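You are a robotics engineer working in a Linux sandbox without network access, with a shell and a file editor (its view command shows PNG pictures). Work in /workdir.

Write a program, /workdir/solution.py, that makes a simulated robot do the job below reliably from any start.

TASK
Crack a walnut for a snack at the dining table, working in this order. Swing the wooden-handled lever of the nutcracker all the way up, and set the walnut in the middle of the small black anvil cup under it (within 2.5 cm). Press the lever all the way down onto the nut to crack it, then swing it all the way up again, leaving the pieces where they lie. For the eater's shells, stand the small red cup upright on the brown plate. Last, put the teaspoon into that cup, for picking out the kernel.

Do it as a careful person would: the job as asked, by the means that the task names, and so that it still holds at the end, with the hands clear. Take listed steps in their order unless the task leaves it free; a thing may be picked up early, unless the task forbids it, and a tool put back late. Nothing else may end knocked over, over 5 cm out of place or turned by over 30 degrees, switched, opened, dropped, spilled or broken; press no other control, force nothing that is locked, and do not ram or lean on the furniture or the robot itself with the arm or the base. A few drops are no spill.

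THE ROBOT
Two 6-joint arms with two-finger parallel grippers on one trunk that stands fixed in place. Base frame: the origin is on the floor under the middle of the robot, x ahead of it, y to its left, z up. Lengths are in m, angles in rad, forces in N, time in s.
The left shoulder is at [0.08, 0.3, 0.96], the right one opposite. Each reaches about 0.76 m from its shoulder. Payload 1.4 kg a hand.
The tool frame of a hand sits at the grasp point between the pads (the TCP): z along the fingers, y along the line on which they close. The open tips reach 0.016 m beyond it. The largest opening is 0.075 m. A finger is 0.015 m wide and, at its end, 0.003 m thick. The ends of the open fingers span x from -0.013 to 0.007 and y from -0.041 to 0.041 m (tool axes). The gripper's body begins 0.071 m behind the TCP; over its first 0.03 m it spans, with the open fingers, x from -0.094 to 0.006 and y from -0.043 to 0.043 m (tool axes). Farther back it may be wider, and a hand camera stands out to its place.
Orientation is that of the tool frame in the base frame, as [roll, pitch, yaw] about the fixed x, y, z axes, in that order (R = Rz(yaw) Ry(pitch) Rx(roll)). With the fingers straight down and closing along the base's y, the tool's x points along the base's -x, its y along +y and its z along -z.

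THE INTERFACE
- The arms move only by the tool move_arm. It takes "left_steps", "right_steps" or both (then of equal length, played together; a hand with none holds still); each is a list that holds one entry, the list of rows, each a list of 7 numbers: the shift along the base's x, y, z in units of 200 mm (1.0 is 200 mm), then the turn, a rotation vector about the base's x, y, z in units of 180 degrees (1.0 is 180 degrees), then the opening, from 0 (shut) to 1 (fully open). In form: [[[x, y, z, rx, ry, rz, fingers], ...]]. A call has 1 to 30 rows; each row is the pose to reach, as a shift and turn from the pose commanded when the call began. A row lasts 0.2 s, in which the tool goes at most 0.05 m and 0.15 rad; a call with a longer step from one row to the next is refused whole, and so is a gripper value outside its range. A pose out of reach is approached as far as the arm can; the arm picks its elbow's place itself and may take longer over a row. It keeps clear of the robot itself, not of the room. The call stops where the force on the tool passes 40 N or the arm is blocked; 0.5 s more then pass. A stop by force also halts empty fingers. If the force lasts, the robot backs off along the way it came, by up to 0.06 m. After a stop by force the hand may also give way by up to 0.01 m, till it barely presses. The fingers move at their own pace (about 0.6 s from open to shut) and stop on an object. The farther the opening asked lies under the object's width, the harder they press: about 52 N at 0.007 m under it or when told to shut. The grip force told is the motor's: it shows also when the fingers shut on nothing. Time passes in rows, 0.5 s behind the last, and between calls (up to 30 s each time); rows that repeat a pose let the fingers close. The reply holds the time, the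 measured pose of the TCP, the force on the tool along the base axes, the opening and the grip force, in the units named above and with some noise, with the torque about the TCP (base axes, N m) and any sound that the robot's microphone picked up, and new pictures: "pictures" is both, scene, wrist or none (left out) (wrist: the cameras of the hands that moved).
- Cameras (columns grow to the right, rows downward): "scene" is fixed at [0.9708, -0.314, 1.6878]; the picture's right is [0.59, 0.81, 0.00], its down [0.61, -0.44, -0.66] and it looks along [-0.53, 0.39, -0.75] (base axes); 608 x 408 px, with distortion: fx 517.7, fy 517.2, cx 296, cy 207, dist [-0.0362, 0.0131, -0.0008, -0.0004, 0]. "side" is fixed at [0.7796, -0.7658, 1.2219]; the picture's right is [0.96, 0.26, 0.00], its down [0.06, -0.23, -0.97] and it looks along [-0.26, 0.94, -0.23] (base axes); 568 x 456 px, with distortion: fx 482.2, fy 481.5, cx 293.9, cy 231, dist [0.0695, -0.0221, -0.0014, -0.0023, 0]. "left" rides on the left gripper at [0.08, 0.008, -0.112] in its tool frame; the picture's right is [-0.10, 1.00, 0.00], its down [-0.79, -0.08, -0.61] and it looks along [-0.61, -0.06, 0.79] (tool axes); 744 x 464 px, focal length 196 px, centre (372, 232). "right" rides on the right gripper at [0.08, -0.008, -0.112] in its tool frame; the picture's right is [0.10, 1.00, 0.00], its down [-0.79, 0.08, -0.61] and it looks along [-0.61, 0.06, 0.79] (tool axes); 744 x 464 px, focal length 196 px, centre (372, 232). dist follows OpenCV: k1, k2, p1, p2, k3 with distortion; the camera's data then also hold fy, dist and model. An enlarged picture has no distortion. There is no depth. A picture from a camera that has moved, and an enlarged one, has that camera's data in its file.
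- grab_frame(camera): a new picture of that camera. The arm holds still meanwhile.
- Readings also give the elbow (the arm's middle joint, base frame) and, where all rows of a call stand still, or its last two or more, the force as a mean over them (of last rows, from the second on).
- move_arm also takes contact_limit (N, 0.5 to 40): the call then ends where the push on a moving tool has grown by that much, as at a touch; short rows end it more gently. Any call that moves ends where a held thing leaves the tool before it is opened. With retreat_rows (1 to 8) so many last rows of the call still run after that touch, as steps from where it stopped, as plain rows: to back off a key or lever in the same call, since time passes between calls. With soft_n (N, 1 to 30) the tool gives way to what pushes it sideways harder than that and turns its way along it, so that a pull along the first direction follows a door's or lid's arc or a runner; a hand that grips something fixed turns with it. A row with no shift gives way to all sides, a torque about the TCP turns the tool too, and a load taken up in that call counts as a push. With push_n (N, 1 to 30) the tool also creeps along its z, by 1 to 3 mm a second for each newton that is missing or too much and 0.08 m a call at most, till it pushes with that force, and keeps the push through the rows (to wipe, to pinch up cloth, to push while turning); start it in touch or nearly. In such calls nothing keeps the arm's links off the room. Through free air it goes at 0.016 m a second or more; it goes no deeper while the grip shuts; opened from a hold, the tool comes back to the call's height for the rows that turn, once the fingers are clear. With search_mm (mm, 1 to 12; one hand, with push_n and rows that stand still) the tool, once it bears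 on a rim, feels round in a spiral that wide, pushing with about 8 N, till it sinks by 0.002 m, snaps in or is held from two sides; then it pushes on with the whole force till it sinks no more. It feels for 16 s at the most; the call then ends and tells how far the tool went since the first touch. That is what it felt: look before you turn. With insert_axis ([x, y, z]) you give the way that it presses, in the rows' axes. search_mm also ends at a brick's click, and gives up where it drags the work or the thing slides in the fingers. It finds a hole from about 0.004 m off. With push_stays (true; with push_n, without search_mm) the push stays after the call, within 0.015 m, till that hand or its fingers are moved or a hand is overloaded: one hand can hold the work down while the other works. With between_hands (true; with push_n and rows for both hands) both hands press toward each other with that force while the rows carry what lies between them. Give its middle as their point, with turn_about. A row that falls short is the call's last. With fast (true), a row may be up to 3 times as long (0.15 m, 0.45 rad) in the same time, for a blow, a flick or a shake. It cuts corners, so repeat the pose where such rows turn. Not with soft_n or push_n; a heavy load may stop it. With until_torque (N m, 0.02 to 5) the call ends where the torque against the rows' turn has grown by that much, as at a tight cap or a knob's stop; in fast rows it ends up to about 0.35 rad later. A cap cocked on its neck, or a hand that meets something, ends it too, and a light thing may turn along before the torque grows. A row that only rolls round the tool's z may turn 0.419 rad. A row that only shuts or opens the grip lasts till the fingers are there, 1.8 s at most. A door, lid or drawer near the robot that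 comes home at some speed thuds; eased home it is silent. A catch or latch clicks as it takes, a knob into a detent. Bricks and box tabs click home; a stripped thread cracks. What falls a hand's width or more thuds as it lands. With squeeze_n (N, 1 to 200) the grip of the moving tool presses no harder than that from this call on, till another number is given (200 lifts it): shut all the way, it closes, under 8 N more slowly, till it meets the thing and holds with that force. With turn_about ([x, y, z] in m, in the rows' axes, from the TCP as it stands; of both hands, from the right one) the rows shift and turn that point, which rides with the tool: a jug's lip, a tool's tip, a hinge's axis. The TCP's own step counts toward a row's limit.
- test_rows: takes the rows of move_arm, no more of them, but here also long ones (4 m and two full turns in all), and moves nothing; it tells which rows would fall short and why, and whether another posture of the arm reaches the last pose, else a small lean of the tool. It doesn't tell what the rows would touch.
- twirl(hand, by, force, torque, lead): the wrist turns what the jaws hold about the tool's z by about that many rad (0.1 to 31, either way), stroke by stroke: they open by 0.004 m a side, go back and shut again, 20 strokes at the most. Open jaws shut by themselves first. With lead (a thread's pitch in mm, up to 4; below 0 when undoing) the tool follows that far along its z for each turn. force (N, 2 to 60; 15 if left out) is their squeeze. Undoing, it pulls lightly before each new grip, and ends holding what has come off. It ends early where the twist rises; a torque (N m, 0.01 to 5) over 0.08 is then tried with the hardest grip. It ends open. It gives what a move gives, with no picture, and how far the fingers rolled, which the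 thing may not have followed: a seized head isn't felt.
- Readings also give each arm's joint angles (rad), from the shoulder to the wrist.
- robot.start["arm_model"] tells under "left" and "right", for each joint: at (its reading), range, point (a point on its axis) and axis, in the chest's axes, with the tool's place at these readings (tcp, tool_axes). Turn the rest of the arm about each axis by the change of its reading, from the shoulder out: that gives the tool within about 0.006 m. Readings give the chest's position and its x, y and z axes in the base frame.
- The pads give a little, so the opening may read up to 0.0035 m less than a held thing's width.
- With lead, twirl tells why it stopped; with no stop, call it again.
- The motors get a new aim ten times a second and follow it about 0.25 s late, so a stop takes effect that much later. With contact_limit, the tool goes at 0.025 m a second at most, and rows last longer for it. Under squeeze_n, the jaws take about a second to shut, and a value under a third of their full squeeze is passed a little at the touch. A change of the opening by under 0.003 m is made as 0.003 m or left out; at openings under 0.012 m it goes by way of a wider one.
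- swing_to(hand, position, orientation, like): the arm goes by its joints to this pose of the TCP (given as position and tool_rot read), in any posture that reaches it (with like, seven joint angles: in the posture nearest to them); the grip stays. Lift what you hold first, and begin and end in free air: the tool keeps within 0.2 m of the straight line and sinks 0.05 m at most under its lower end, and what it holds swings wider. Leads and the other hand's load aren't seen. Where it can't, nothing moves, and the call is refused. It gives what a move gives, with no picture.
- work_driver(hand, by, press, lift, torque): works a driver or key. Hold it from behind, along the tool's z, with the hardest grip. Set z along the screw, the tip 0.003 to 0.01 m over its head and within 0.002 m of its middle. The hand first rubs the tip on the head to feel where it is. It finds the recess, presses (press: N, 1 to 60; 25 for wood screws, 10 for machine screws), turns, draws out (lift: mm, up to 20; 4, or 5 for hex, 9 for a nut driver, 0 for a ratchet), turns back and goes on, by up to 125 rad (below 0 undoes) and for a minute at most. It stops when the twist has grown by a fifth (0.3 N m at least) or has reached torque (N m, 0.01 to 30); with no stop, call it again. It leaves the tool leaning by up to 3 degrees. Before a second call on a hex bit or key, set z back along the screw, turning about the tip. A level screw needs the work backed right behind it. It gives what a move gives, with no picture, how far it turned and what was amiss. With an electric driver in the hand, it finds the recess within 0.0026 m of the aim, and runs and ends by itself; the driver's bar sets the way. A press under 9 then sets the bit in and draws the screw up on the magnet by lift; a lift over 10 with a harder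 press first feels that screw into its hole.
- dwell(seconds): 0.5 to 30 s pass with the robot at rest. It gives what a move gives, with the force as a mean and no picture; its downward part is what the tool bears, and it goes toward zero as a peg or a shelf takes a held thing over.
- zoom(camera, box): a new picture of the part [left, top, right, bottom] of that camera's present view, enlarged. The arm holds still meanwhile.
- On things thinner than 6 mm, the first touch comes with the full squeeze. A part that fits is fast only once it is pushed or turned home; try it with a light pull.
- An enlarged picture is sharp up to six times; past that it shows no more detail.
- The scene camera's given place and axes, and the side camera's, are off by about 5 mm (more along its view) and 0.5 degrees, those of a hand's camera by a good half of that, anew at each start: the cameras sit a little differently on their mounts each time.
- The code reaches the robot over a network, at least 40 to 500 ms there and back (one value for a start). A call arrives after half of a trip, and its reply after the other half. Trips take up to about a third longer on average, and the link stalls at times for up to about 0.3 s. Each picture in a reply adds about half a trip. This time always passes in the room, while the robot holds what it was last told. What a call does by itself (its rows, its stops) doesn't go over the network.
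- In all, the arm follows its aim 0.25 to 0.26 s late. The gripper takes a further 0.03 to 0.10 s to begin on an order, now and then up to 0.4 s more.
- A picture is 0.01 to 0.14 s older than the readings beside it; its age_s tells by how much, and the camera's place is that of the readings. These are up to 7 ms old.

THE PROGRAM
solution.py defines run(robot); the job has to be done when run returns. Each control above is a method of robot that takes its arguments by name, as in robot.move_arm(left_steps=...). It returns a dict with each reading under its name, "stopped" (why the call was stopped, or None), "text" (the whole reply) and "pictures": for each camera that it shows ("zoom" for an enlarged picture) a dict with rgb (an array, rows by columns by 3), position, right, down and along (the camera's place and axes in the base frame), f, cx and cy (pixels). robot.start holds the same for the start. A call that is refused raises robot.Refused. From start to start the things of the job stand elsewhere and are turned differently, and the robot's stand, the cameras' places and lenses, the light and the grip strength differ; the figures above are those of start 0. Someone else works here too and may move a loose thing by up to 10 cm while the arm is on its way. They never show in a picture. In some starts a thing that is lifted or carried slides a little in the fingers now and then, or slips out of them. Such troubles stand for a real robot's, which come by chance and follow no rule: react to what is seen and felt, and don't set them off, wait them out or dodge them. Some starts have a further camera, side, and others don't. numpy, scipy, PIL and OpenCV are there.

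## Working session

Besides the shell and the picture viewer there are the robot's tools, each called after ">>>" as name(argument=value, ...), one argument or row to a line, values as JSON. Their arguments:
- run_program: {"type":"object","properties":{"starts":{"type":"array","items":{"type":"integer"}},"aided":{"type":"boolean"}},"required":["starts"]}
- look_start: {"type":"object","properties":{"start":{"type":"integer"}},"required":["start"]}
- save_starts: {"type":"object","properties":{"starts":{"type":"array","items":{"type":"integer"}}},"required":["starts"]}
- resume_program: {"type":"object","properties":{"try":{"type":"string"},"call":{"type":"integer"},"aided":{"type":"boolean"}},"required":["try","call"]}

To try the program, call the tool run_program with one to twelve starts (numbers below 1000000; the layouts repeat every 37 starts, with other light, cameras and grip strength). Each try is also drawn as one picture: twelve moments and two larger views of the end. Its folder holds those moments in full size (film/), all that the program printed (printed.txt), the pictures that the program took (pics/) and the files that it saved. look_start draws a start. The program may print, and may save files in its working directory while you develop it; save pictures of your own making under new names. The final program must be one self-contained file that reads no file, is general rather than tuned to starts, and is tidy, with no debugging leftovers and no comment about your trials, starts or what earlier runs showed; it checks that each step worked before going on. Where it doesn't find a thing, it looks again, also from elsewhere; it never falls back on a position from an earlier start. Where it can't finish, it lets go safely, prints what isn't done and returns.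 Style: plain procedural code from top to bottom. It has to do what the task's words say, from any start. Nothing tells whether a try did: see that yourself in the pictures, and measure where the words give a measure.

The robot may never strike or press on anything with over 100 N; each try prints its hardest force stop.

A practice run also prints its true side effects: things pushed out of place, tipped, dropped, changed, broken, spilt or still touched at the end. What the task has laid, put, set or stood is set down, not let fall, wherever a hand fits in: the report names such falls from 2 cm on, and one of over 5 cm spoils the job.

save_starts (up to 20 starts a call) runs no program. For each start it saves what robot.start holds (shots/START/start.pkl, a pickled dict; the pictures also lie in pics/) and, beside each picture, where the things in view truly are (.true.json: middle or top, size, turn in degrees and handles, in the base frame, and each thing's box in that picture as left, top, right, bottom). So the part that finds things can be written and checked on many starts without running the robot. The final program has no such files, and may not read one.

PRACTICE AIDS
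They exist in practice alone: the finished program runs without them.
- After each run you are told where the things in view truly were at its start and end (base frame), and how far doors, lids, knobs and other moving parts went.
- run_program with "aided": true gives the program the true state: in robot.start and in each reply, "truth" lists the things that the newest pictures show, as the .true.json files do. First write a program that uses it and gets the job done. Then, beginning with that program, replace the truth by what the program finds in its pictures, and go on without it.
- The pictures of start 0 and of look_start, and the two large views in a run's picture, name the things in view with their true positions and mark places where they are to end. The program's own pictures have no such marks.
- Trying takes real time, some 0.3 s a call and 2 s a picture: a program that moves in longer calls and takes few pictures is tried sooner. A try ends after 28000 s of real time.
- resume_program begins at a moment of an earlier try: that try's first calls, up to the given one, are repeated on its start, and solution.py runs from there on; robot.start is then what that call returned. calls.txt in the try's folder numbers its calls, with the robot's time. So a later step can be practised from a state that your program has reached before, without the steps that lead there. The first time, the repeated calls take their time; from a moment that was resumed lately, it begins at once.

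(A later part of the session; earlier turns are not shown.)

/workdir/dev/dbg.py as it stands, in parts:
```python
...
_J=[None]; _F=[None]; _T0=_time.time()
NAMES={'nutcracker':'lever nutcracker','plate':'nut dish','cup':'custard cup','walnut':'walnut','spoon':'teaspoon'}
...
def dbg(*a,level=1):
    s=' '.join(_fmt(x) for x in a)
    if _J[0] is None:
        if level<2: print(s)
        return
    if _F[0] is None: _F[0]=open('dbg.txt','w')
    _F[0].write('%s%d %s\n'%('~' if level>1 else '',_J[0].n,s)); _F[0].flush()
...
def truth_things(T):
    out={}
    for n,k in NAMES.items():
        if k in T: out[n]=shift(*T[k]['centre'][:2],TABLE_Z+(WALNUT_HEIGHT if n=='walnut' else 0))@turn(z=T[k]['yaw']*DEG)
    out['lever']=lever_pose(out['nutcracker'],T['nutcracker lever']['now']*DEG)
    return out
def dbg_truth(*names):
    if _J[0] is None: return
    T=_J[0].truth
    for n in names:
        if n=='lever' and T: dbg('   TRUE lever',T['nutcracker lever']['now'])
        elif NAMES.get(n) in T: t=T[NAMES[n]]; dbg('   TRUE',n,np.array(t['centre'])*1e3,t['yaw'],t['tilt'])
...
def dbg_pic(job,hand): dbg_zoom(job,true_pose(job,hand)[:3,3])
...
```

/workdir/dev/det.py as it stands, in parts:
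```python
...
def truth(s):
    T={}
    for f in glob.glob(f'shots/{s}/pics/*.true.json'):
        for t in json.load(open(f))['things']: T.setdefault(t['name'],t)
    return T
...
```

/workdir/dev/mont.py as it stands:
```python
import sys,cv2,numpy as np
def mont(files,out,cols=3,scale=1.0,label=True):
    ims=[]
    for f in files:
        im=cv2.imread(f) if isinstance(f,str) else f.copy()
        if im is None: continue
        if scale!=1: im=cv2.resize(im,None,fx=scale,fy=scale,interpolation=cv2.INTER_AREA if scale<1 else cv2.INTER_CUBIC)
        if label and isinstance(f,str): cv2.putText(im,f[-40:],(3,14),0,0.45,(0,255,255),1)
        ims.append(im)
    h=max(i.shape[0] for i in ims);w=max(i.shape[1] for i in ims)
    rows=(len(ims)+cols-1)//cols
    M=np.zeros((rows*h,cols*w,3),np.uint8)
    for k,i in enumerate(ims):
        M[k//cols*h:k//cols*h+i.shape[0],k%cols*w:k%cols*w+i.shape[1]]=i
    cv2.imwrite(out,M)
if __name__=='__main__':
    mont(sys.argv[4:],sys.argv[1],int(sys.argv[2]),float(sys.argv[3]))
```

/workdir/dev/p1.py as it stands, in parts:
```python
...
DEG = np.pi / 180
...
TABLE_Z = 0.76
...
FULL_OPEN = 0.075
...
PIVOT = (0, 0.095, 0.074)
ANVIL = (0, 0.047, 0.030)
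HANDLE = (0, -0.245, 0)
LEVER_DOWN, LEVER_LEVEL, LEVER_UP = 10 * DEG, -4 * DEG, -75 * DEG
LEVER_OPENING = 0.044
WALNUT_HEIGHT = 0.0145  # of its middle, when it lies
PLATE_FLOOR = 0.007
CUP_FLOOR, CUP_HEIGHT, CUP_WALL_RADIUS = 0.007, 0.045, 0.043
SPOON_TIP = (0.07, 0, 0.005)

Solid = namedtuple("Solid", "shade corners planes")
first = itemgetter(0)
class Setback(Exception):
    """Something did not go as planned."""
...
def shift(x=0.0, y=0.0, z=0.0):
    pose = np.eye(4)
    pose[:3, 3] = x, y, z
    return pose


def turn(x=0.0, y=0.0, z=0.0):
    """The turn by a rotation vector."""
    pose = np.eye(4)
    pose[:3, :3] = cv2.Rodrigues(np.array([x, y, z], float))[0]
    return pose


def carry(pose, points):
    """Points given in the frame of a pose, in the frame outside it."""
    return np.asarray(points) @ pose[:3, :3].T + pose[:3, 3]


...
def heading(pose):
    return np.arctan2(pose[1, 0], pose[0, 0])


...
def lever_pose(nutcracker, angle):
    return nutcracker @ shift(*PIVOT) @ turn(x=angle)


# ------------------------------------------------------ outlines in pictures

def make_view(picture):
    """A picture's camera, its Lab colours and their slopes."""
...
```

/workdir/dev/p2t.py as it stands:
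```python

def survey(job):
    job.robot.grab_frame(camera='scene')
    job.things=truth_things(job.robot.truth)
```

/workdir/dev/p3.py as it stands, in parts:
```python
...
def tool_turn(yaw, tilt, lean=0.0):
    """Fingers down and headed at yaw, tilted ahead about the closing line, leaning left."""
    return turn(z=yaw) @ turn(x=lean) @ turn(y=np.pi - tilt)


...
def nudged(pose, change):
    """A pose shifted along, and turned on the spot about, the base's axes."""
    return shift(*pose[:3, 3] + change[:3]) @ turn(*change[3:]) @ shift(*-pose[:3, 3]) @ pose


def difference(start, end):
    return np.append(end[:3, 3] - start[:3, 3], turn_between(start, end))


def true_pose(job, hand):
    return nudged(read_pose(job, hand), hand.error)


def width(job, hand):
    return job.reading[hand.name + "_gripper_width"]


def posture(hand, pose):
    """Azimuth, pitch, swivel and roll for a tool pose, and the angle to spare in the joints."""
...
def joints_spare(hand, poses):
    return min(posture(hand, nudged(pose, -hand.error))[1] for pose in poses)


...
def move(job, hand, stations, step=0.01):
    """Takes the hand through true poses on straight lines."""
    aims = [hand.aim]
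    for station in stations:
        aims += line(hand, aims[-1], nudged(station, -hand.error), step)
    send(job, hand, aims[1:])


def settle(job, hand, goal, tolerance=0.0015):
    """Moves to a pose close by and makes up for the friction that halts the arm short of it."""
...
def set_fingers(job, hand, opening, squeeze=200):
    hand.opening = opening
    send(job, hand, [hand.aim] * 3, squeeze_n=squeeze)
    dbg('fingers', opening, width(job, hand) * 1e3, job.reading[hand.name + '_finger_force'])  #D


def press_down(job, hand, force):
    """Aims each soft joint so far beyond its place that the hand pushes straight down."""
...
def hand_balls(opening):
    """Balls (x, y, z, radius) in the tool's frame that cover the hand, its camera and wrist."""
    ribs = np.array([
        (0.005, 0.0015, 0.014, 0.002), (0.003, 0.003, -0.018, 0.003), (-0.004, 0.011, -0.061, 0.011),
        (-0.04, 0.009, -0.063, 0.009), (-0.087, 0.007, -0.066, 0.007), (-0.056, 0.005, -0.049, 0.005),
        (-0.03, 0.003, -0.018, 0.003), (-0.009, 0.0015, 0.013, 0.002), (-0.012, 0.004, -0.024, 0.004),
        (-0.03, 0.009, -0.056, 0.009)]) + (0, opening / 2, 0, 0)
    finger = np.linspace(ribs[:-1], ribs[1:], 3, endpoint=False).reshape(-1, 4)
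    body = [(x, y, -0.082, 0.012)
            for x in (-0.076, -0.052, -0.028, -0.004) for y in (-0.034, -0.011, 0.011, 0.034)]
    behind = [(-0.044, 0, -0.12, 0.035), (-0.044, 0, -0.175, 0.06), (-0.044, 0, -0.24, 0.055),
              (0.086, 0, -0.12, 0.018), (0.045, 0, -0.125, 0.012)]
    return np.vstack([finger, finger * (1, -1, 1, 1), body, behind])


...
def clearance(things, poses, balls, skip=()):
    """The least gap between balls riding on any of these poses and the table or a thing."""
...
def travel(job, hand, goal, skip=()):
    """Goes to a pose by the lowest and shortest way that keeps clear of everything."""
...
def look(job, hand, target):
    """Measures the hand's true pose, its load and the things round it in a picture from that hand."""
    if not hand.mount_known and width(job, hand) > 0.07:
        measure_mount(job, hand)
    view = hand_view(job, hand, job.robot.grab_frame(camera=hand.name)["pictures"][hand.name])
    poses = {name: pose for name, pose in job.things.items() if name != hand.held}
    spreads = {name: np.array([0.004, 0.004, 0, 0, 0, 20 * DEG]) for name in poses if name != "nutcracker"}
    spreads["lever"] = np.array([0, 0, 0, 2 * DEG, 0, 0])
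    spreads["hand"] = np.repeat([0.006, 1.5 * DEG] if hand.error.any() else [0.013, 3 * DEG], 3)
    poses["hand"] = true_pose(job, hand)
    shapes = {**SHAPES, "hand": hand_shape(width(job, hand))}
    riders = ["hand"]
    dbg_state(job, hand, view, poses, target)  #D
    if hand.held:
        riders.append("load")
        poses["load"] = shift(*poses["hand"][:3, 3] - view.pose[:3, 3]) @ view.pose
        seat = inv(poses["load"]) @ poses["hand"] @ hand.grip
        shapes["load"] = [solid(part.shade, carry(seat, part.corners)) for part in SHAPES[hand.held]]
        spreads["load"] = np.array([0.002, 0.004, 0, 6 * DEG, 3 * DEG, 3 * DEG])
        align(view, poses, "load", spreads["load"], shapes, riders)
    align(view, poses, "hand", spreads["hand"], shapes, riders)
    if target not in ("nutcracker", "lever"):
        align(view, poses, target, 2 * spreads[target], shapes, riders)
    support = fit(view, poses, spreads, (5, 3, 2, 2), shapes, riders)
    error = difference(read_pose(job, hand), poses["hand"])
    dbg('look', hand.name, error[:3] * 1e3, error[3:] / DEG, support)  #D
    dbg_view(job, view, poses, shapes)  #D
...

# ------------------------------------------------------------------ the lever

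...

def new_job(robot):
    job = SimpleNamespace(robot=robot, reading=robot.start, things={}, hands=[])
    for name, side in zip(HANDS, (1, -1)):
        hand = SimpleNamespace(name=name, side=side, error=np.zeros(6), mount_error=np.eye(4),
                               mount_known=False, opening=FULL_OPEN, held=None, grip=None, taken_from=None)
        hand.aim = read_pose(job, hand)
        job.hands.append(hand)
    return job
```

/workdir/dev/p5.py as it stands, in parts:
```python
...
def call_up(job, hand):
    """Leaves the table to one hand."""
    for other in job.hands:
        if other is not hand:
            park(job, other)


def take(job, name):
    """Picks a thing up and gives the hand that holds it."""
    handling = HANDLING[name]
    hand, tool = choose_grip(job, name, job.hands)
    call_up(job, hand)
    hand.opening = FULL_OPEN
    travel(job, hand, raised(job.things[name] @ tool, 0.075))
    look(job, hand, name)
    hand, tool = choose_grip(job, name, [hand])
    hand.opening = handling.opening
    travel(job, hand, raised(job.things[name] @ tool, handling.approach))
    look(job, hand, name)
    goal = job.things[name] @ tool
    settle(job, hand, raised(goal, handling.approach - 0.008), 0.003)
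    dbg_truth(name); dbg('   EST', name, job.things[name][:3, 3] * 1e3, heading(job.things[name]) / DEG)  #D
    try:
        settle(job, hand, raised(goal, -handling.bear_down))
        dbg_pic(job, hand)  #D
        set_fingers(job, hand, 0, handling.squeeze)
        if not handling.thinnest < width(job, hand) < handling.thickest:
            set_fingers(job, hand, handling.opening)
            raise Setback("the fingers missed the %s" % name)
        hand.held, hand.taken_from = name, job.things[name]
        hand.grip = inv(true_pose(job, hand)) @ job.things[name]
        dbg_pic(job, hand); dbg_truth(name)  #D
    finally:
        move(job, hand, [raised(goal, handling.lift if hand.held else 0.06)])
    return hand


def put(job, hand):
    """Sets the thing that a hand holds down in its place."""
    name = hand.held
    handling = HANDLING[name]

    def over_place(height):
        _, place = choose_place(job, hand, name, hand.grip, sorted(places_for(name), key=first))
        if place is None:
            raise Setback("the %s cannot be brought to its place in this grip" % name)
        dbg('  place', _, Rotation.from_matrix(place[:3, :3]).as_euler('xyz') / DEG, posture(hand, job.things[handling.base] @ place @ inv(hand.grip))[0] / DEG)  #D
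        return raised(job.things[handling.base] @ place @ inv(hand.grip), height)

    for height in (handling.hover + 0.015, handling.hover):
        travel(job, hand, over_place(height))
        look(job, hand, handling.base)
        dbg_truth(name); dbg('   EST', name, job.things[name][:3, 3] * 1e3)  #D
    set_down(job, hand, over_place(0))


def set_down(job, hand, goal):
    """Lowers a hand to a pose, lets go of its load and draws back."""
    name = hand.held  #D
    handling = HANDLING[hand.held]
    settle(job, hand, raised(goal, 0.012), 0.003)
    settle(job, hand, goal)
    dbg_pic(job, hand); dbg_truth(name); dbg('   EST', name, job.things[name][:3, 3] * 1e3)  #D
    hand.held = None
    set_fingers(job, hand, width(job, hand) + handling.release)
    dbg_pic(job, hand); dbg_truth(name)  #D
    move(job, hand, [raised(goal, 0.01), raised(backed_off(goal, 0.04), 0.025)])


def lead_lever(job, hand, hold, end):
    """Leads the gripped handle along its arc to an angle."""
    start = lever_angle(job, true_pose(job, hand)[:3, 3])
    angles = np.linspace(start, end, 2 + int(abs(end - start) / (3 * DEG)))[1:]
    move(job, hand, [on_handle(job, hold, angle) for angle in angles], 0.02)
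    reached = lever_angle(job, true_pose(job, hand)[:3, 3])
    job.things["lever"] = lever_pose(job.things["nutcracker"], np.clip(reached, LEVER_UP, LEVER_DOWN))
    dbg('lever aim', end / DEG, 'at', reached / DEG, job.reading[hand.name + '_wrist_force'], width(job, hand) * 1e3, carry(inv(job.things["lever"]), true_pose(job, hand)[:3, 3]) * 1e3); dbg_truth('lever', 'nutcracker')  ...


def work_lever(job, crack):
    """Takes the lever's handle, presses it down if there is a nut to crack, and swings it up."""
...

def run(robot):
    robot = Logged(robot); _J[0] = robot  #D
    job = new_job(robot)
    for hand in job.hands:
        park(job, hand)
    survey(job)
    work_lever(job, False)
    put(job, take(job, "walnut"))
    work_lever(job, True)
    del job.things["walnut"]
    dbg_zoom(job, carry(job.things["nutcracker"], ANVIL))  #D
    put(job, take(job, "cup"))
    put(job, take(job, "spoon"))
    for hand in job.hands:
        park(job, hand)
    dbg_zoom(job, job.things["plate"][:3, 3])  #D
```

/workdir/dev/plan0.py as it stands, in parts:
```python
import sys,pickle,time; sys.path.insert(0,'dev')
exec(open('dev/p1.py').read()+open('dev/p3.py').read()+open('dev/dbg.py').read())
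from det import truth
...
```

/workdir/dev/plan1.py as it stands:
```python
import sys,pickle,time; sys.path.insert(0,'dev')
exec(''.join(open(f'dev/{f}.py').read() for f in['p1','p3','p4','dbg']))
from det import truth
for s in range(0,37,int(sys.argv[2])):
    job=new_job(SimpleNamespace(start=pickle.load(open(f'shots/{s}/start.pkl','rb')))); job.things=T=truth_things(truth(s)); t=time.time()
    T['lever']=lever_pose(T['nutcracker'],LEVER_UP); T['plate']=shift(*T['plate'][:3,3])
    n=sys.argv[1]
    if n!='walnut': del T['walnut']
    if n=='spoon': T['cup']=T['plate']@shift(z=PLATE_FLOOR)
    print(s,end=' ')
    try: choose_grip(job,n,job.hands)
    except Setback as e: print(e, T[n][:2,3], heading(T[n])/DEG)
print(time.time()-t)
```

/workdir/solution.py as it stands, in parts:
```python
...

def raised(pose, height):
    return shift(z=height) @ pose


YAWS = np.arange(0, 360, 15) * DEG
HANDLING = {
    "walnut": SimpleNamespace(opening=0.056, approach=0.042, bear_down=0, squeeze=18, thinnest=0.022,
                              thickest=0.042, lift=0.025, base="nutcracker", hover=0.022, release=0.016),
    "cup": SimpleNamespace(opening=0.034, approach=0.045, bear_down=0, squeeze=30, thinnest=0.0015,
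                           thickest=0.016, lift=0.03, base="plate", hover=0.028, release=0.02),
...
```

```bash
cd /workdir && python3 - <<'EOF'
p=open('dev/p3.py').read()
p=p.replace('(-0.087, 0.007, -0.066, 0.007), (-0.056, 0.005, -0.049, 0.005)','(-0.085, 0.009, -0.066, 0.011), (-0.056, 0.005, -0.047, 0.006)')
p=p.replace('''    spreads = {name: np.array([0.004, 0.004, 0, 0, 0, 20 * DEG]) for name in poses if name != "nutcracker"}
    spreads["lever"] = np.array([0, 0, 0, 2 * DEG, 0, 0])
''','''    spreads = {name: SPREADS[name] for name in poses if name != "nutcracker"}
''')
p=p.replace('''np.array([0.002, 0.004, 0, 6 * DEG, 3 * DEG, 3 * DEG])''','''HANDLING[hand.held].play * UNITS''')
a=p.index('# ------------------------------------------------------------------ the lever'); b=p.index('def new_job')
newjob=p[b:]
p=p[:a].rstrip()+'\n'
p=p.replace('''def true_pose(job, hand):''','''def raised(pose, height):
    return shift(z=height) @ pose


def backed_off(pose, distance):
    return pose @ shift(z=-distance)


def true_pose(job, hand):''')
open('dev/p3.py','w').write(p+'\n\n'+newjob)
p=open('dev/p1.py').read()
p=p.replace('HANDLE = (0, -0.245, 0)','HANDLE = (0, -0.25, 0)')
p=p.replace('''Solid = namedtuple''','''# How far a thing may be from where it was seen: mm along, and degrees about, its own axes.
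UNITS = np.repeat([0.001, DEG], 3)
SPREADS = {name: UNITS * spread for name, spread in {
    "nutcracker": (4, 4, 0, 0, 0, 4), "lever": (0, 0, 0, 2, 0, 0), "plate": (4, 4, 0, 0, 0, 0),
    "cup": (4, 4, 0, 0, 0, 0), "spoon": (4, 4, 0, 0, 0, 5), "walnut": (4, 4, 0, 0, 0, 30)}.items()}

Solid = namedtuple''')
p=p.replace('''    return nutcracker @ shift(*PIVOT) @ turn(x=angle)
''','''    return nutcracker @ shift(*PIVOT) @ turn(x=angle)


def lever_angle(things):
    return np.arctan2(things["lever"][2, 1], things["lever"][2, 2])
''')
open('dev/p1.py','w').write(p)
EOF
cat > dev/p4.py <<'EOF'


# ------------------------------------------------- choosing grips and places

YAWS = np.arange(0, 360, 15) * DEG

# opening, approach: how wide and how high the fingers stand before they go down;
# bear_down: how far under its goal the hand aims; play: as SPREADS, in the fingers, along the
# camera's axes; base: what the thing goes on; hover, stand_off: how high over its place and
# how far back the hand looks from; release: how far the fingers open to let go.
HANDLING = {
    "walnut": SimpleNamespace(
        opening=0.056, approach=0.042, bear_down=0, squeeze=18, thinnest=0.022, thickest=0.042,
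        play=(0, 2, 0, 0, 0, 0), base="nutcracker", hover=0.02, stand_off=0.03, release=0.014),
    "cup": SimpleNamespace(
        opening=0.034, approach=0.045, bear_down=0, squeeze=30, thinnest=0.0015, thickest=0.016,
        play=(2, 4, 2, 6, 3, 3), base="plate", hover=0.028, stand_off=0.008, release=0.02),
    "spoon": SimpleNamespace(
        opening=0.028, approach=0.025, bear_down=0.003, squeeze=30, thinnest=0.001, thickest=0.012,
        play=(1, 4, 0, 6, 3, 3), base="cup", hover=0.05, stand_off=0.012, release=0.016),
}


def grips_on(name):
    """(cost, tool pose in the thing's frame) for the ways to take a thing."""
    if name == "walnut":
        return [(0.4 * np.sin(yaw) ** 2 + abs(tilt - 25) / 300,
                 tool_turn(yaw, tilt * DEG) @ shift(0.003, 0, -0.006))
                for yaw in YAWS for tilt in (-5, 10, 25, 40)]
    if name == "cup":
        return [(abs(tilt - 25) / 150,
                 turn(z=yaw) @ shift(0, side * CUP_WALL_RADIUS, CUP_HEIGHT - 0.013)
                 @ tool_turn(0, tilt * DEG) @ shift(0.005, 0, -0.002))
                for yaw in YAWS for side in (-1, 1) for tilt in range(20, 60, 6)]
    return [(abs(tilt - 10) / 150,
             shift(0.004, 0, 0.007 * abs(np.sin(tilt * DEG)))
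             @ tool_turn(yaw, tilt * DEG) @ shift(0.002, 0, -0.016))
            for yaw in (0, np.pi) for tilt in range(-20, 40, 10)]


def places_for(name, grip):
    """(cost, the thing's pose in the frame of what it goes on) for the ways to leave it."""
    if name == "walnut":
        places = [shift(*ANVIL) @ shift(z=WALNUT_HEIGHT + 0.001) @ tool_turn(yaw, tilt * DEG)
                  @ shift(*-grip[:3, 3]) @ grip for yaw in YAWS for tilt in (44, 50, 56)]
        return [(abs(place[2, 0]) / 3, place) for place in places]
    if name == "cup":
        return [(10 * back, shift(-back, 0, PLATE_FLOOR) @ turn(z=yaw))
                for yaw in YAWS for back in (0, 0.008)]
    return [((slope - 30) / 50 + abs(roll) / 150,
             turn(z=yaw) @ shift(0.028, 0, CUP_FLOOR + 0.002)
             @ turn(y=slope * DEG) @ turn(x=roll * DEG) @ inv(shift(*SPOON_TIP)))
            for yaw in YAWS for slope in (33, 39, 45) for roll in range(-45, 60, 15)]


def risk(job, hand, name, pose, opening, rise, base=None):
    """The cost of a tool pose, and of the way up from it, for being near a limit or a thing."""
    poses = [pose, raised(pose, rise / 2), raised(pose, rise)]
    (_, _, swivel, roll), spare = posture(hand, nudged(pose, -hand.error))
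    if spare < 0 or joints_spare(hand, poses[2:]) < 0:
        return np.inf
    balls = hand_balls(opening)
    tips, wrist = balls[:, 2] > -0.025, balls[:, 2] < -0.09
    gaps = np.array([clearance(job.things, poses, balls[tips], [name, "table", base]) + 0.008,
                     clearance(job.things, poses, balls[~tips & ~wrist], [name, "lever"]) + 0.004,
                     clearance(job.things, poses, balls[wrist], [name]) * 0.7,
                     clearance({"lever": job.things["lever"]}, poses, balls, ["table"])])
    if gaps.min() < 0.004:
        return np.inf
    return 1.5 * max(0, 0.25 - spare) + 0.05 * (swivel ** 2 + roll ** 2) + 50 * np.sum((0.018 - gaps).clip(0))


def place_risk(job, hand, name, grip, place):
    handling = HANDLING[name]
    pose = job.things[handling.base] @ place @ inv(grip)
    return risk(job, hand, name, pose, handling.thickest + 0.006, handling.hover, handling.base)


def choose_place(job, hand, name, grip, bound=np.inf):
    """The least cost under a bound, and that place, for a thing that sits in the tool at grip."""
    chosen = None
    for cost, place in sorted(places_for(name, grip), key=first):
        if cost < bound:
            cost += place_risk(job, hand, name, grip, place)
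        if cost < bound:
            bound, chosen = cost, place
    return bound, chosen


def choose_grip(job, name, hands):
    """The hand and tool pose on a thing that serve best both to take it and to leave it."""
    options = [(cost + risk(job, hand, name, job.things[name] @ tool, HANDLING[name].opening, 0.07), hand, tool)
               for hand in hands for cost, tool in grips_on(name)]
    least, chosen = np.inf, None
    for cost, hand, tool in sorted(options, key=first):
        if cost < least:
            more, place = choose_place(job, hand, name, inv(tool), least - cost)
            if place is not None:
                least, chosen = cost + more, (hand, tool)
                info = (cost, more, posture(hand, job.things[name] @ tool)[0] / DEG, posture(hand, job.things[HANDLING[name].base] @ place @ tool)[0] / DEG, Rotation.from_matrix(place[:3, :3]).as_euler('xyz') / DEG)  #D
    if chosen is None:
        raise Setback("no hand can take the %s to its place" % name)
    dbg('grip', name, chosen[0].name, info)  #D
    return chosen


def on_handle(job, hold, angle):
    """The hand's pose round the handle; it rolls about the handle as the lever rises."""
    share = np.clip((angle - LEVER_LEVEL) / (LEVER_UP - LEVER_LEVEL), 0, 1)
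    tilt, lean = hold[0] + (hold[1] - hold[0]) * share * (2 - share)
    return (lever_pose(job.things["nutcracker"], angle) @ shift(*HANDLE)
            @ tool_turn(-90 * DEG, tilt, lean) @ shift(z=0.006))


def choose_lever_hold(job, best_lean, highest):
    """The hand, with its tilt and lean at either stop, that best leads the lever up to an angle."""
    balls = hand_balls(LEVER_OPENING)
    options = []
    for hand, *changes in itertools.product(
            job.hands, (-15, 0, 15), (-7, 0, 7, 14, 21), (-15, 0, 15, 30), (0, 15, 30)):
        hold = np.add(changes, (0, best_lean, 0, 90)).reshape(2, 2) * DEG
        poses = [on_handle(job, hold, angle) for angle in np.linspace(LEVER_DOWN, highest - 6 * DEG, 7)]
        poses += [backed_off(poses[0], 0.07), backed_off(poses[-1], 0.07)]
        spare = joints_spare(hand, poses)
        if spare > 0:
            gap = clearance(job.things, poses, balls, skip=["lever", "table"])
            options.append((2 * min(spare, 0.2) + 40 * min(gap, 0.01) - np.abs(changes).sum() / 150, hand, hold))
            options[-1] += ((changes, spare, gap),)  #D
    if not options:
        raise Setback("the lever is out of reach")
    dbg('lever hold', max(options, key=first)[1].name, max(options, key=first)[3])  #D
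    return max(options, key=first)[1:3]
EOF
python3 - <<'EOF'
p=open('/workdir/dev/p5.py').read()
a=p.index('def put('); b=p.index('def set_down')
p=p[:a]+'''def put(job, hand):
    """Sets the thing that a hand holds down in its place."""
    name, place = hand.held, None
    handling = HANDLING[name]
    for stand_off in (handling.stand_off, 0, None):
        if place is None or place_risk(job, hand, name, hand.grip, place) > 1.2:
            _, place = choose_place(job, hand, name, hand.grip)
            dbg('  place', _)  #D
        if place is None:
            raise Setback("the %s cannot be brought to its place in this grip" % name)
        goal = job.things[handling.base] @ place @ inv(hand.grip)
        dbg('  risk', place_risk(job, hand, name, hand.grip, place), Rotation.from_matrix(place[:3, :3]).as_euler('xyz') / DEG, posture(hand, goal)[0] / DEG)  #D
        if stand_off is not None:
            travel(job, hand, backed_off(raised(goal, handling.hover), stand_off))
            look(job, hand, handling.base)
            dbg_rel(job, hand, name, handling.base)  #D
    set_down(job, hand, goal)


'''+p[b:]
p=p.replace("dbg_pic(job, hand); dbg_truth(name); dbg('   EST', name, job.things[name][:3, 3] * 1e3)","dbg_pic(job, hand); dbg_rel(job, hand, name, handling.base)")
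p=p.replace("handling.lift if","0.028 if")
a=p.index('def lead_lever'); b=p.index('def run(')
p=p[:a]+'''def grip_handle(job, hand, hold, squeeze):
    """Closes a hand on the lever's handle."""
    call_up(job, hand)
    for distance, opening in ((0.08, FULL_OPEN), (0.045, LEVER_OPENING)):
        hand.opening = opening
        travel(job, hand, backed_off(on_handle(job, hold, lever_angle(job.things)), distance))
        look(job, hand, "lever")
    goal = on_handle(job, hold, lever_angle(job.things))
    dbg('   EST lever', lever_angle(job.things) / DEG); dbg_truth('lever')  #D
    settle(job, hand, backed_off(goal, 0.038), 0.003)
    settle(job, hand, goal, 0.003)
    set_fingers(job, hand, 0, squeeze)
    check_handle(job, hand)


def check_handle(job, hand):
    if not 0.018 < width(job, hand) < 0.028:
        raise Setback("the lever's handle is not in the fingers")


def leave_handle(job, hand):
    set_fingers(job, hand, LEVER_OPENING)
    move(job, hand, [backed_off(true_pose(job, hand), 0.07)])


def swing_lever(job, end, beyond):
    """Leads the lever, in a light grip, a little beyond an angle and lets it go there."""
    hand, hold = choose_lever_hold(job, 38, LEVER_UP)
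    try:
        grip_handle(job, hand, hold, 7)
        angles = [*np.linspace(lever_angle(job.things), end + beyond, 27), end + beyond, end]
        move(job, hand, [on_handle(job, hold, angle) for angle in angles], 0.02)
        dbg('swung', job.reading[hand.name + '_wrist_force'], width(job, hand) * 1e3); dbg_truth('lever', 'nutcracker')  #D
        job.things["lever"] = lever_pose(job.things["nutcracker"], end)
        check_handle(job, hand)
    finally:
        leave_handle(job, hand)


def press_lever(job):
    """Bears down on the lever, which lies on the nut, as hard as the arm can."""
    hand, hold = choose_lever_hold(job, 12, LEVER_LEVEL)
    try:
        grip_handle(job, hand, hold, 200)
        start, hardest = true_pose(job, hand), 0
        for force in (6, 12, 20, 27, 32, 20, 10):
            press_down(job, hand, force)
            hardest = max(hardest, job.reading[hand.name + "_wrist_force"][2])
            dbg('press', force, difference(start, true_pose(job, hand))[:3] * 1e3, job.reading[hand.name + '_wrist_force'], _J[0].truth.get('nutcracker lever', {}).get('now'))  #D
            check_handle(job, hand)
        move(job, hand, [start])
        dbg_truth('lever', 'nutcracker', 'walnut')  #D
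    finally:
        leave_handle(job, hand)


'''+p[b:]
p=p.replace("    work_lever(job, False)\n","    swing_lever(job, LEVER_UP, -3 * DEG)\n    survey(job)\n").replace("    work_lever(job, True)\n    del job.things[\"walnut\"]\n","    swing_lever(job, 3 * DEG, 2 * DEG)\n    press_lever(job)\n    swing_lever(job, LEVER_UP, -3 * DEG)\n    survey(job)\n")
open('/workdir/dev/p5.py','w').write(p)
p=open('/workdir/dev/dbg.py').read()
p=p.replace("TABLE_Z+(WALNUT_HEIGHT if n=='walnut' else 0))","T[k]['centre'][2] if n=='walnut' else TABLE_Z)")
p+='''def dbg_rel(job,hand,name,base):
    if _J[0] is None or not _J[0].truth: return
    T=_J[0].truth; mid={'cup':(0,0,.0225),'spoon':(0,0,.003),'walnut':(0,0,0)}[name]
    P=true_pose(job,hand)@hand.grip; e=carry(P,mid); t=np.array(T[NAMES[name]]['centre'])
    B=job.things[base]; TB=truth_things(T)[base]
    if base=='nutcracker': e,t=carry(inv(B),e)-ANVIL,carry(inv(TB),t)-ANVIL
    else: e,t=e-(*B[:2,3],TABLE_Z),t-TB[:3,3]
    dbg('   REL',name,'est',e*1e3,np.arccos(P[2,2])/DEG,heading(P)/DEG,'true',t*1e3,T[NAMES[name]]['tilt'],T[NAMES[name]]['yaw'])
'''
open('/workdir/dev/dbg.py','w').write(p)
EOF
cd dev && cat p1.py p3.py p4.py p2t.py p5.py dbg.py > ../solution.py && cd .. && python3 -c "import solution"; export OMP_NUM_THREADS=1 OPENBLAS_NUM_THREADS=1;  python3 dev/plan1.py walnut 6; python3 dev/plan1.py spoon 2
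```

```text
0 grip walnut right (0.0725,0.438,[13.3 33.6 23.2 30.7],[26.3 44.8 25.2 23.2],[0.0 -10.0 60.0])
6 grip walnut right (0.066,0.428,[55.0 35.4 19.9 25.6],[37.9 47.8 16.7 14.6],[0.0 10.0 -120.0])
12 grip walnut right (0.0552,0.335,[20.7 38.5 11.7 14.2],[19.4 33.9 39.2 43.2],[0.0 -10.0 75.0])
18 grip walnut right (0.0795,0.442,[44.0 31.5 -26.0 -35.5],[33.1 55.4 9.8 6.7],[0.0 16.0 -135.0])
24 grip walnut right (0.0859,0.335,[7.8 29.7 28.1 39.6],[19.4 33.9 39.2 43.2],[0.0 -10.0 75.0])
30 grip walnut right (0.0597,0.335,[30.1 37.2 -15.8 -19.7],[19.4 33.9 39.2 43.2],[0.0 -10.0 75.0])
36 grip walnut right (0.202,0.333,[16.6 5.5 39.7 81.4],[19.4 33.9 39.2 43.2],[-2.6 -9.7 90.2])
1.2989368438720703
0 grip spoon left (0.21,0.163,[-22.0 -2.1 9.8 102.2],[-0.7 45.2 -3.8 14.1],[15.0 33.0 -165.0])
2 grip spoon left (0.000438,0.0604,[-25.6 10.0 -0.9 -5.3],[-10.0 42.9 -3.4 -3.6],[0.0 33.0 165.0])
4 grip spoon left (0.0694,0.367,[-37.7 19.5 -4.5 -12.5],[-3.7 22.1 -20.4 81.5],[-30.0 33.0 60.0])
6 grip spoon left (0.214,0.0603,[-7.4 -0.0 0.0 98.4],[4.5 32.9 -2.5 -3.8],[0.0 33.0 180.0])
8 grip spoon left (0.073,0.0603,[-30.1 3.6 -9.3 -68.6],[-4.7 42.9 3.2 3.4],[0.0 33.0 180.0])
10 grip spoon left (0.0294,0.0608,[-26.2 7.3 -6.9 -43.4],[-7.8 42.8 -4.9 -5.3],[0.0 33.0 165.0])
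12 grip spoon left (0.0694,0.0608,[-30.7 19.5 -4.5 -12.5],[-7.9 52.8 -5.6 -4.3],[0.0 33.0 165.0])
14 grip spoon left (0.0557,0.0601,[-37.8 5.0 -8.7 -59.8],[-2.6 43.0 1.8 1.9],[0.0 33.0 180.0])
16 grip spoon left (0.199,0.0609,[-32.0 -0.4 -20.0 -91.1],[-7.3 52.8 -6.1 -4.6],[0.0 33.0 165.0])
18 grip spoon left (0.057,0.0601,[-30.1 4.9 -8.7 -60.6],[2.1 43.0 -1.4 -1.5],[0.0 33.0 180.0])
20 grip spoon left (0.193,0.483,[-30.1 15.7 -25.9 -57.2],[-14.8 36.2 13.3 -89.0],[45.0 33.0 -75.0])
22 grip spoon left (0.000452,0.0602,[-32.4 10.0 0.9 5.4],[-11.1 42.9 -2.7 -2.9],[0.0 33.0 165.0])
24 grip spoon left (0.0238,0.0604,[-28.6 7.8 -6.3 -39.0],[-9.7 42.9 -3.6 -3.9],[0.0 33.0 165.0])
26 grip spoon left (0.174,0.448,[-23.2 20.0 -22.8 -46.7],[3.7 30.8 -23.8 72.3],[-45.0 33.0 45.0])
28 grip spoon left (0.238,0.0601,[-33.0 -3.6 19.7 100.7],[-2.9 53.0 2.3 1.8],[0.0 33.0 180.0])
30 grip spoon left (0.0924,0.0604,[-20.5 2.2 -9.8 -77.3],[-10.0 42.9 -3.4 -3.6],[0.0 33.0 165.0])
32 grip spoon left (0.175,0.458,[-28.9 19.9 -22.9 -47.1],[-2.0 32.8 -20.8 77.6],[-45.0 33.0 45.0])
34 grip spoon left (0.114,0.357,[-37.8 11.9 16.2 53.1],[1.1 20.3 -22.1 76.6],[-30.0 33.0 60.0])
36 grip spoon left (0.0775,0.0606,[-23.5 18.0 8.8 25.1],[-8.7 52.8 -5.1 -3.8],[0.0 33.0 165.0])
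0.07028651237487793
```

>>> run_program(
  starts=[1,6,20],
  aided=true,
)

```text
start 1: the program ran to its end; ended at 275 s after 148 calls; force stops 0; side effects: none; picture: runs/013_start1/film.png
truly, at the start (base frame, m): nutcracker lever middle [0.6, -0.14, 0.803], turned to 10.0 degrees (shut -75.0, open 10.0); walnut middle [0.504, -0.076, 0.775], turned 144.0 degrees; nutcracker anvil top [0.6, -0.018, 0.79], turned 90.0 degrees; custard cup middle [0.496, 0.214, 0.783], turned 119.0 degrees; nut dish middle [0.707, 0.219, 0.772], turned -83.0 degrees; teaspoon middle [0.454, 0.028, 0.762], turned -127.0 degrees; beeswax candle middle [0.7, 0.37, 0.797], turned 90.0 degrees; lever nutcracker middle [0.6, -0.065, 0.799], turned 0.0 degrees; beeswax candle middle [0.77, 0.43, 0.797], turned 90.0 degrees
truly, at the end (base frame, m): nutcracker lever middle [0.605, -0.018, 1.001], turned to -74.9 degrees (shut -75.0, open 10.0); walnut middle [0.6, -0.023, 0.805], turned -166.0 degrees; nutcracker anvil top [0.605, -0.021, 0.79], turned 93.0 degrees; custard cup middle [0.708, 0.217, 0.788], turned 117.0 degrees; nut dish middle [0.707, 0.219, 0.772], turned -83.0 degrees; teaspoon middle [0.736, 0.217, 0.804], turned 176.0 degrees; wooden spoon middle [-0.135, 0.7, 0.918], turned 90.0 degrees
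truly, parts that move: nutcracker lever turns from -75 (shut) to 10 (open) degrees: 10 at the start, -75 to 10 on the way, -74.9 at the end

start 6: the program ran to its end; ended at 295 s after 154 calls; force stops 0; side effects: none; picture: runs/013_start6/film.png
truly, at the start (base frame, m): nutcracker lever middle [0.55, 0.01, 0.803], turned to 10.0 degrees (shut -75.0, open 10.0); walnut middle [0.367, 0.212, 0.775], turned -93.0 degrees; nutcracker anvil top [0.55, 0.132, 0.79], turned 90.0 degrees; custard cup middle [0.414, 0.38, 0.783], turned 156.0 degrees; nut dish middle [0.6, 0.34, 0.772], turned 90.0 degrees; teaspoon middle [0.448, 0.212, 0.762], turned -89.0 degrees; lever nutcracker middle [0.55, 0.085, 0.799], turned 0.0 degrees; beeswax candle middle [0.65, 0.52, 0.797], turned 90.0 degrees; beeswax candle middle [0.72, 0.58, 0.797], turned 90.0 degrees
truly, at the end (base frame, m): nutcracker lever middle [0.551, 0.134, 1.001], turned to -74.9 degrees (shut -75.0, open 10.0); walnut middle [0.553, 0.133, 0.804], turned -135.0 degrees; nutcracker anvil top [0.551, 0.131, 0.79], turned 91.0 degrees; custard cup middle [0.601, 0.34, 0.788], turned 155.0 degrees; nut dish middle [0.6, 0.34, 0.772], turned 90.0 degrees; teaspoon middle [0.63, 0.34, 0.804], turned -179.0 degrees
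truly, parts that move: nutcracker lever turns from -75 (shut) to 10 (open) degrees: 10 at the start, -75 to 10 on the way, -74.9 at the end

start 20: the program crashed; ended at 285 s after 148 calls; force stops 0; side effects: tea spoon is still touched; picture: runs/013_start20/film.png
truly, at the start (base frame, m): nutcracker lever middle [0.6, -0.14, 0.803], turned to 10.0 degrees (shut -75.0, open 10.0); walnut middle [0.439, -0.105, 0.775], turned 148.0 degrees; nutcracker anvil top [0.6, -0.018, 0.79], turned 90.0 degrees; custard cup middle [0.454, 0.298, 0.783], turned -40.0 degrees; nut dish middle [0.708, 0.189, 0.772], turned 5.0 degrees; teaspoon middle [0.451, 0.022, 0.762], turned -91.0 degrees; beeswax candle middle [0.7, 0.37, 0.797], turned 90.0 degrees; lever nutcracker middle [0.6, -0.065, 0.799], turned 0.0 degrees; beeswax candle middle [0.77, 0.43, 0.797], turned 90.0 degrees
truly, at the end (base frame, m): nutcracker lever middle [0.6, -0.017, 1.001], turned to -75.0 degrees (shut -75.0, open 10.0); walnut middle [0.601, -0.018, 0.804], turned -125.0 degrees; nutcracker anvil top [0.6, -0.019, 0.79], turned 90.0 degrees; custard cup middle [0.702, 0.19, 0.788], turned -79.0 degrees; nut dish middle [0.708, 0.189, 0.772], turned 5.0 degrees; teaspoon middle [0.684, 0.217, 0.852], turned -54.0 degrees; beeswax candle middle [0.7, 0.37, 0.797], turned 90.0 degrees; beeswax candle middle [0.77, 0.43, 0.797], turned 90.0 degrees; lever nutcracker middle [0.6, -0.066, 0.799], turned 0.0 degrees; potted rosemary middle [0.941, 0.353, 0.902], turned 90.0 degrees; used porridge bowl middle [1.0, 0.02, 0.791], turned 90.0 degrees; bread roll middle [1.08, 0.15, 0.783]
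truly, parts that move: nutcracker lever turns from -75 (shut) to 10 (open) degrees: 10 at the start, -75 to 10 on the way, -75 at the end
Traceback (most recent call last):
  File "solution.py", line 940, in run
    put(job, take(job, "spoon"))
    ~~~^^^^^^^^^^^^^^^^^^^^^^^^^
  File "solution.py", line 853, in put
    set_down(job, hand, goal)
    ~~~~~~~~^^^^^^^^^^^^^^^^^
  File "solution.py", line 860, in set_down
    settle(job, hand, raised(goal, 0.012), 0.003)
    ~~~~~~^^^^^^^^^^^^^^^^^^^^^^^^^^^^^^^^^^^^^^^
  File "solution.py", line 492, in settle
    raise Setback("the %s hand met something on its way" % hand.name)
<run_path>.Setback: the left hand met something on its way
```

```bash
cd /workdir && grep -E 'press|swung|REL|regrip|fingers 0 |TRUE (cup|spoon)|STOP' runs/013_start1/dbg.txt | cut -c1-150; echo; grep -v '^~' runs/013_start20/dbg.txt | tail -22 | cut -c1-170; python3 dev/mont.py dev/m.jpg 4 0.62 $(ls runs/013_start1/near/*.jpg | tail -9) $(ls runs/013_start20/near/*.jpg | tail -2) runs/013_start20/film/11*
```

```text
12 fingers 0 21.4 5.4
14 swung (2.5,2,0.5) 22.1
27 fingers 0 36.2 14.7
31    REL walnut est [-0.8 -19.1 60.2] 11.9 -119 true [-2.1 -19.9 60.0] 3 -163
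33   regrip [1.4 -0.1 1.1 -0.0 0.0 -0.0]
33    REL walnut est [0.8 -5.3 39.3] 11.4 -118 true [0.5 -5.0 41.0] 5 -161
38    REL walnut est [0.1 -0.7 15.1] 10.2 -118 true [-0.4 -1.0 17.0] 7 -161
50 fingers 0 21.1 10
52 swung (2.7,-0.3,-0.5) 22.1
63 fingers 0 20.8 51.3
64 press 6 [-0.7 -0.8 -5.2] (2.1,-0.3,4.2) 6.1
65 press 12 [-2.4 -0.8 -11.1] (0.7,-0.8,9.8) 6.9
66 press 20 [-3.2 -1.5 -16.9] (-1.6,0.2,17.4) 7.5
67 press 27 [-5.8 -1.6 -26.8] (2,0.6,23.3) 8.8
68 press 32 [-8.3 -1.0 -33.9] (5.3,0.5,29) 8.8
69 press 20 [-5.0 -1.3 -24.6] (2.1,0.5,22.5) 8.5
70 press 10 [-1.1 -0.3 -17.4] (3.8,-0.4,11.1) 8.1
82 fingers 0 21.4 4.8
84 swung (2.3,3.3,2) 21.1
96    TRUE cup [496.0 214.0 783.0] 119 0
100 fingers 0 10.6 27.1
101    TRUE cup [493.0 212.0 783.0] 124 0
104   regrip [5.5 -7.2 -0.9 1.1 -0.0 -5.5]
104    REL cup est [-10.7 -2.2 49.0] 5.73 115 true [-9.0 -2.0 48.0] 6 118
106   regrip [0.8 0.9 0.5 1.6 -0.0 1.2]
106    REL cup est [-6.5 3.8 45.7] 2.53 110 true [-5.0 4.0 45.0] 2 116
114    REL cup est [-0.9 -0.5 29.1] 0.273 112 true [0.0 -2.0 30.0] 3 117
116    TRUE cup [708.0 217.0 788.0] 117 0
124    TRUE spoon [454.0 28.0 762.0] -127 2
132 fingers 0 4.8 30.9
133    TRUE spoon [468.0 36.0 762.0] -127 2
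136   regrip [-2.8 -0.9 -4.4 -4.4 8.8 -2.0]
136    REL spoon est [13.5 12.1 130.9] 30.6 -171 true [25.0 8.0 132.0] 37 -175
138   regrip [2.0 -1.1 1.2 1.3 -1.1 -5.6]
138    REL spoon est [30.7 2.4 100.6] 32 -169 true [41.0 -1.0 105.0] 39 -177
143    REL spoon est [31.3 4.4 52.2] 32.7 -173 true [41.0 4.0 56.0] 39 178
145    TRUE spoon [736.0 217.0 804.0] 176 31

135 look left [-0.2 10.4 -6.7] [0.7 2.0 1.0] nut:(0.837,395) wal:(0.873,31) spo:(0.941,156) lev:(0.927,98)
137   settled [-0.4 -0.0 -0.3] (0.3,-0.7,1.4)
137    TRUE spoon [451.0 22.0 762.0] -91 2
137    EST spoon [449.3 20.9 760.0] -91.5
139   settled [-0.3 -0.3 -0.7] (-2.3,1.4,2.2)
141 fingers 0 5.2 32.6
142    TRUE spoon [452.0 22.0 762.0] -92 2
143   place 0.472
143   risk 0.112 [45.0 33.0 15.0] [-15.6 35.0 16.7 -84.2]
143 travel left [675.6 217.6 883.0] way 0 4.88
145 look left [1.3 8.9 -6.9] [-0.9 1.6 0.0] pla:(0.965,210) cup:(0.906,84) loa:(0.738,75)
145   regrip [-3.4 1.9 -3.1 -3.9 2.2 1.9]
145    REL spoon est [-22.4 17.3 117.3] 56.8 -69.2 true [-21.0 24.0 114.0] 51 -73
145   risk 0.206 [45.0 33.0 15.0] [-14.1 31.7 13.2 -82.7]
145 travel left [686.9 225.9 871.2] way 0 2
147 look left [0.8 9.5 -7.1] [-0.9 1.4 -0.1] pla:(0.903,206) cup:(0.875,84) loa:(0.638,84)
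147   regrip [2.9 -0.3 2.7 -3.7 -3.9 1.2]
147    REL spoon est [-9.0 32.8 106.2] 54.7 -72.3 true [-9.0 36.0 105.0] 48 -73
147   place 0.444
147   risk 0.184 [-30.0 33.0 150.0] [-5.7 32.1 -9.2 92.2]
148 TEXT (left hand out of reach, approached as far as the arm can: row 5 (row 5: the arm is stretched; short by 0.004 m and 0.122 rad))
148   settled [1.2 -48.8 -29.3] (-3,1.2,1.1)
```

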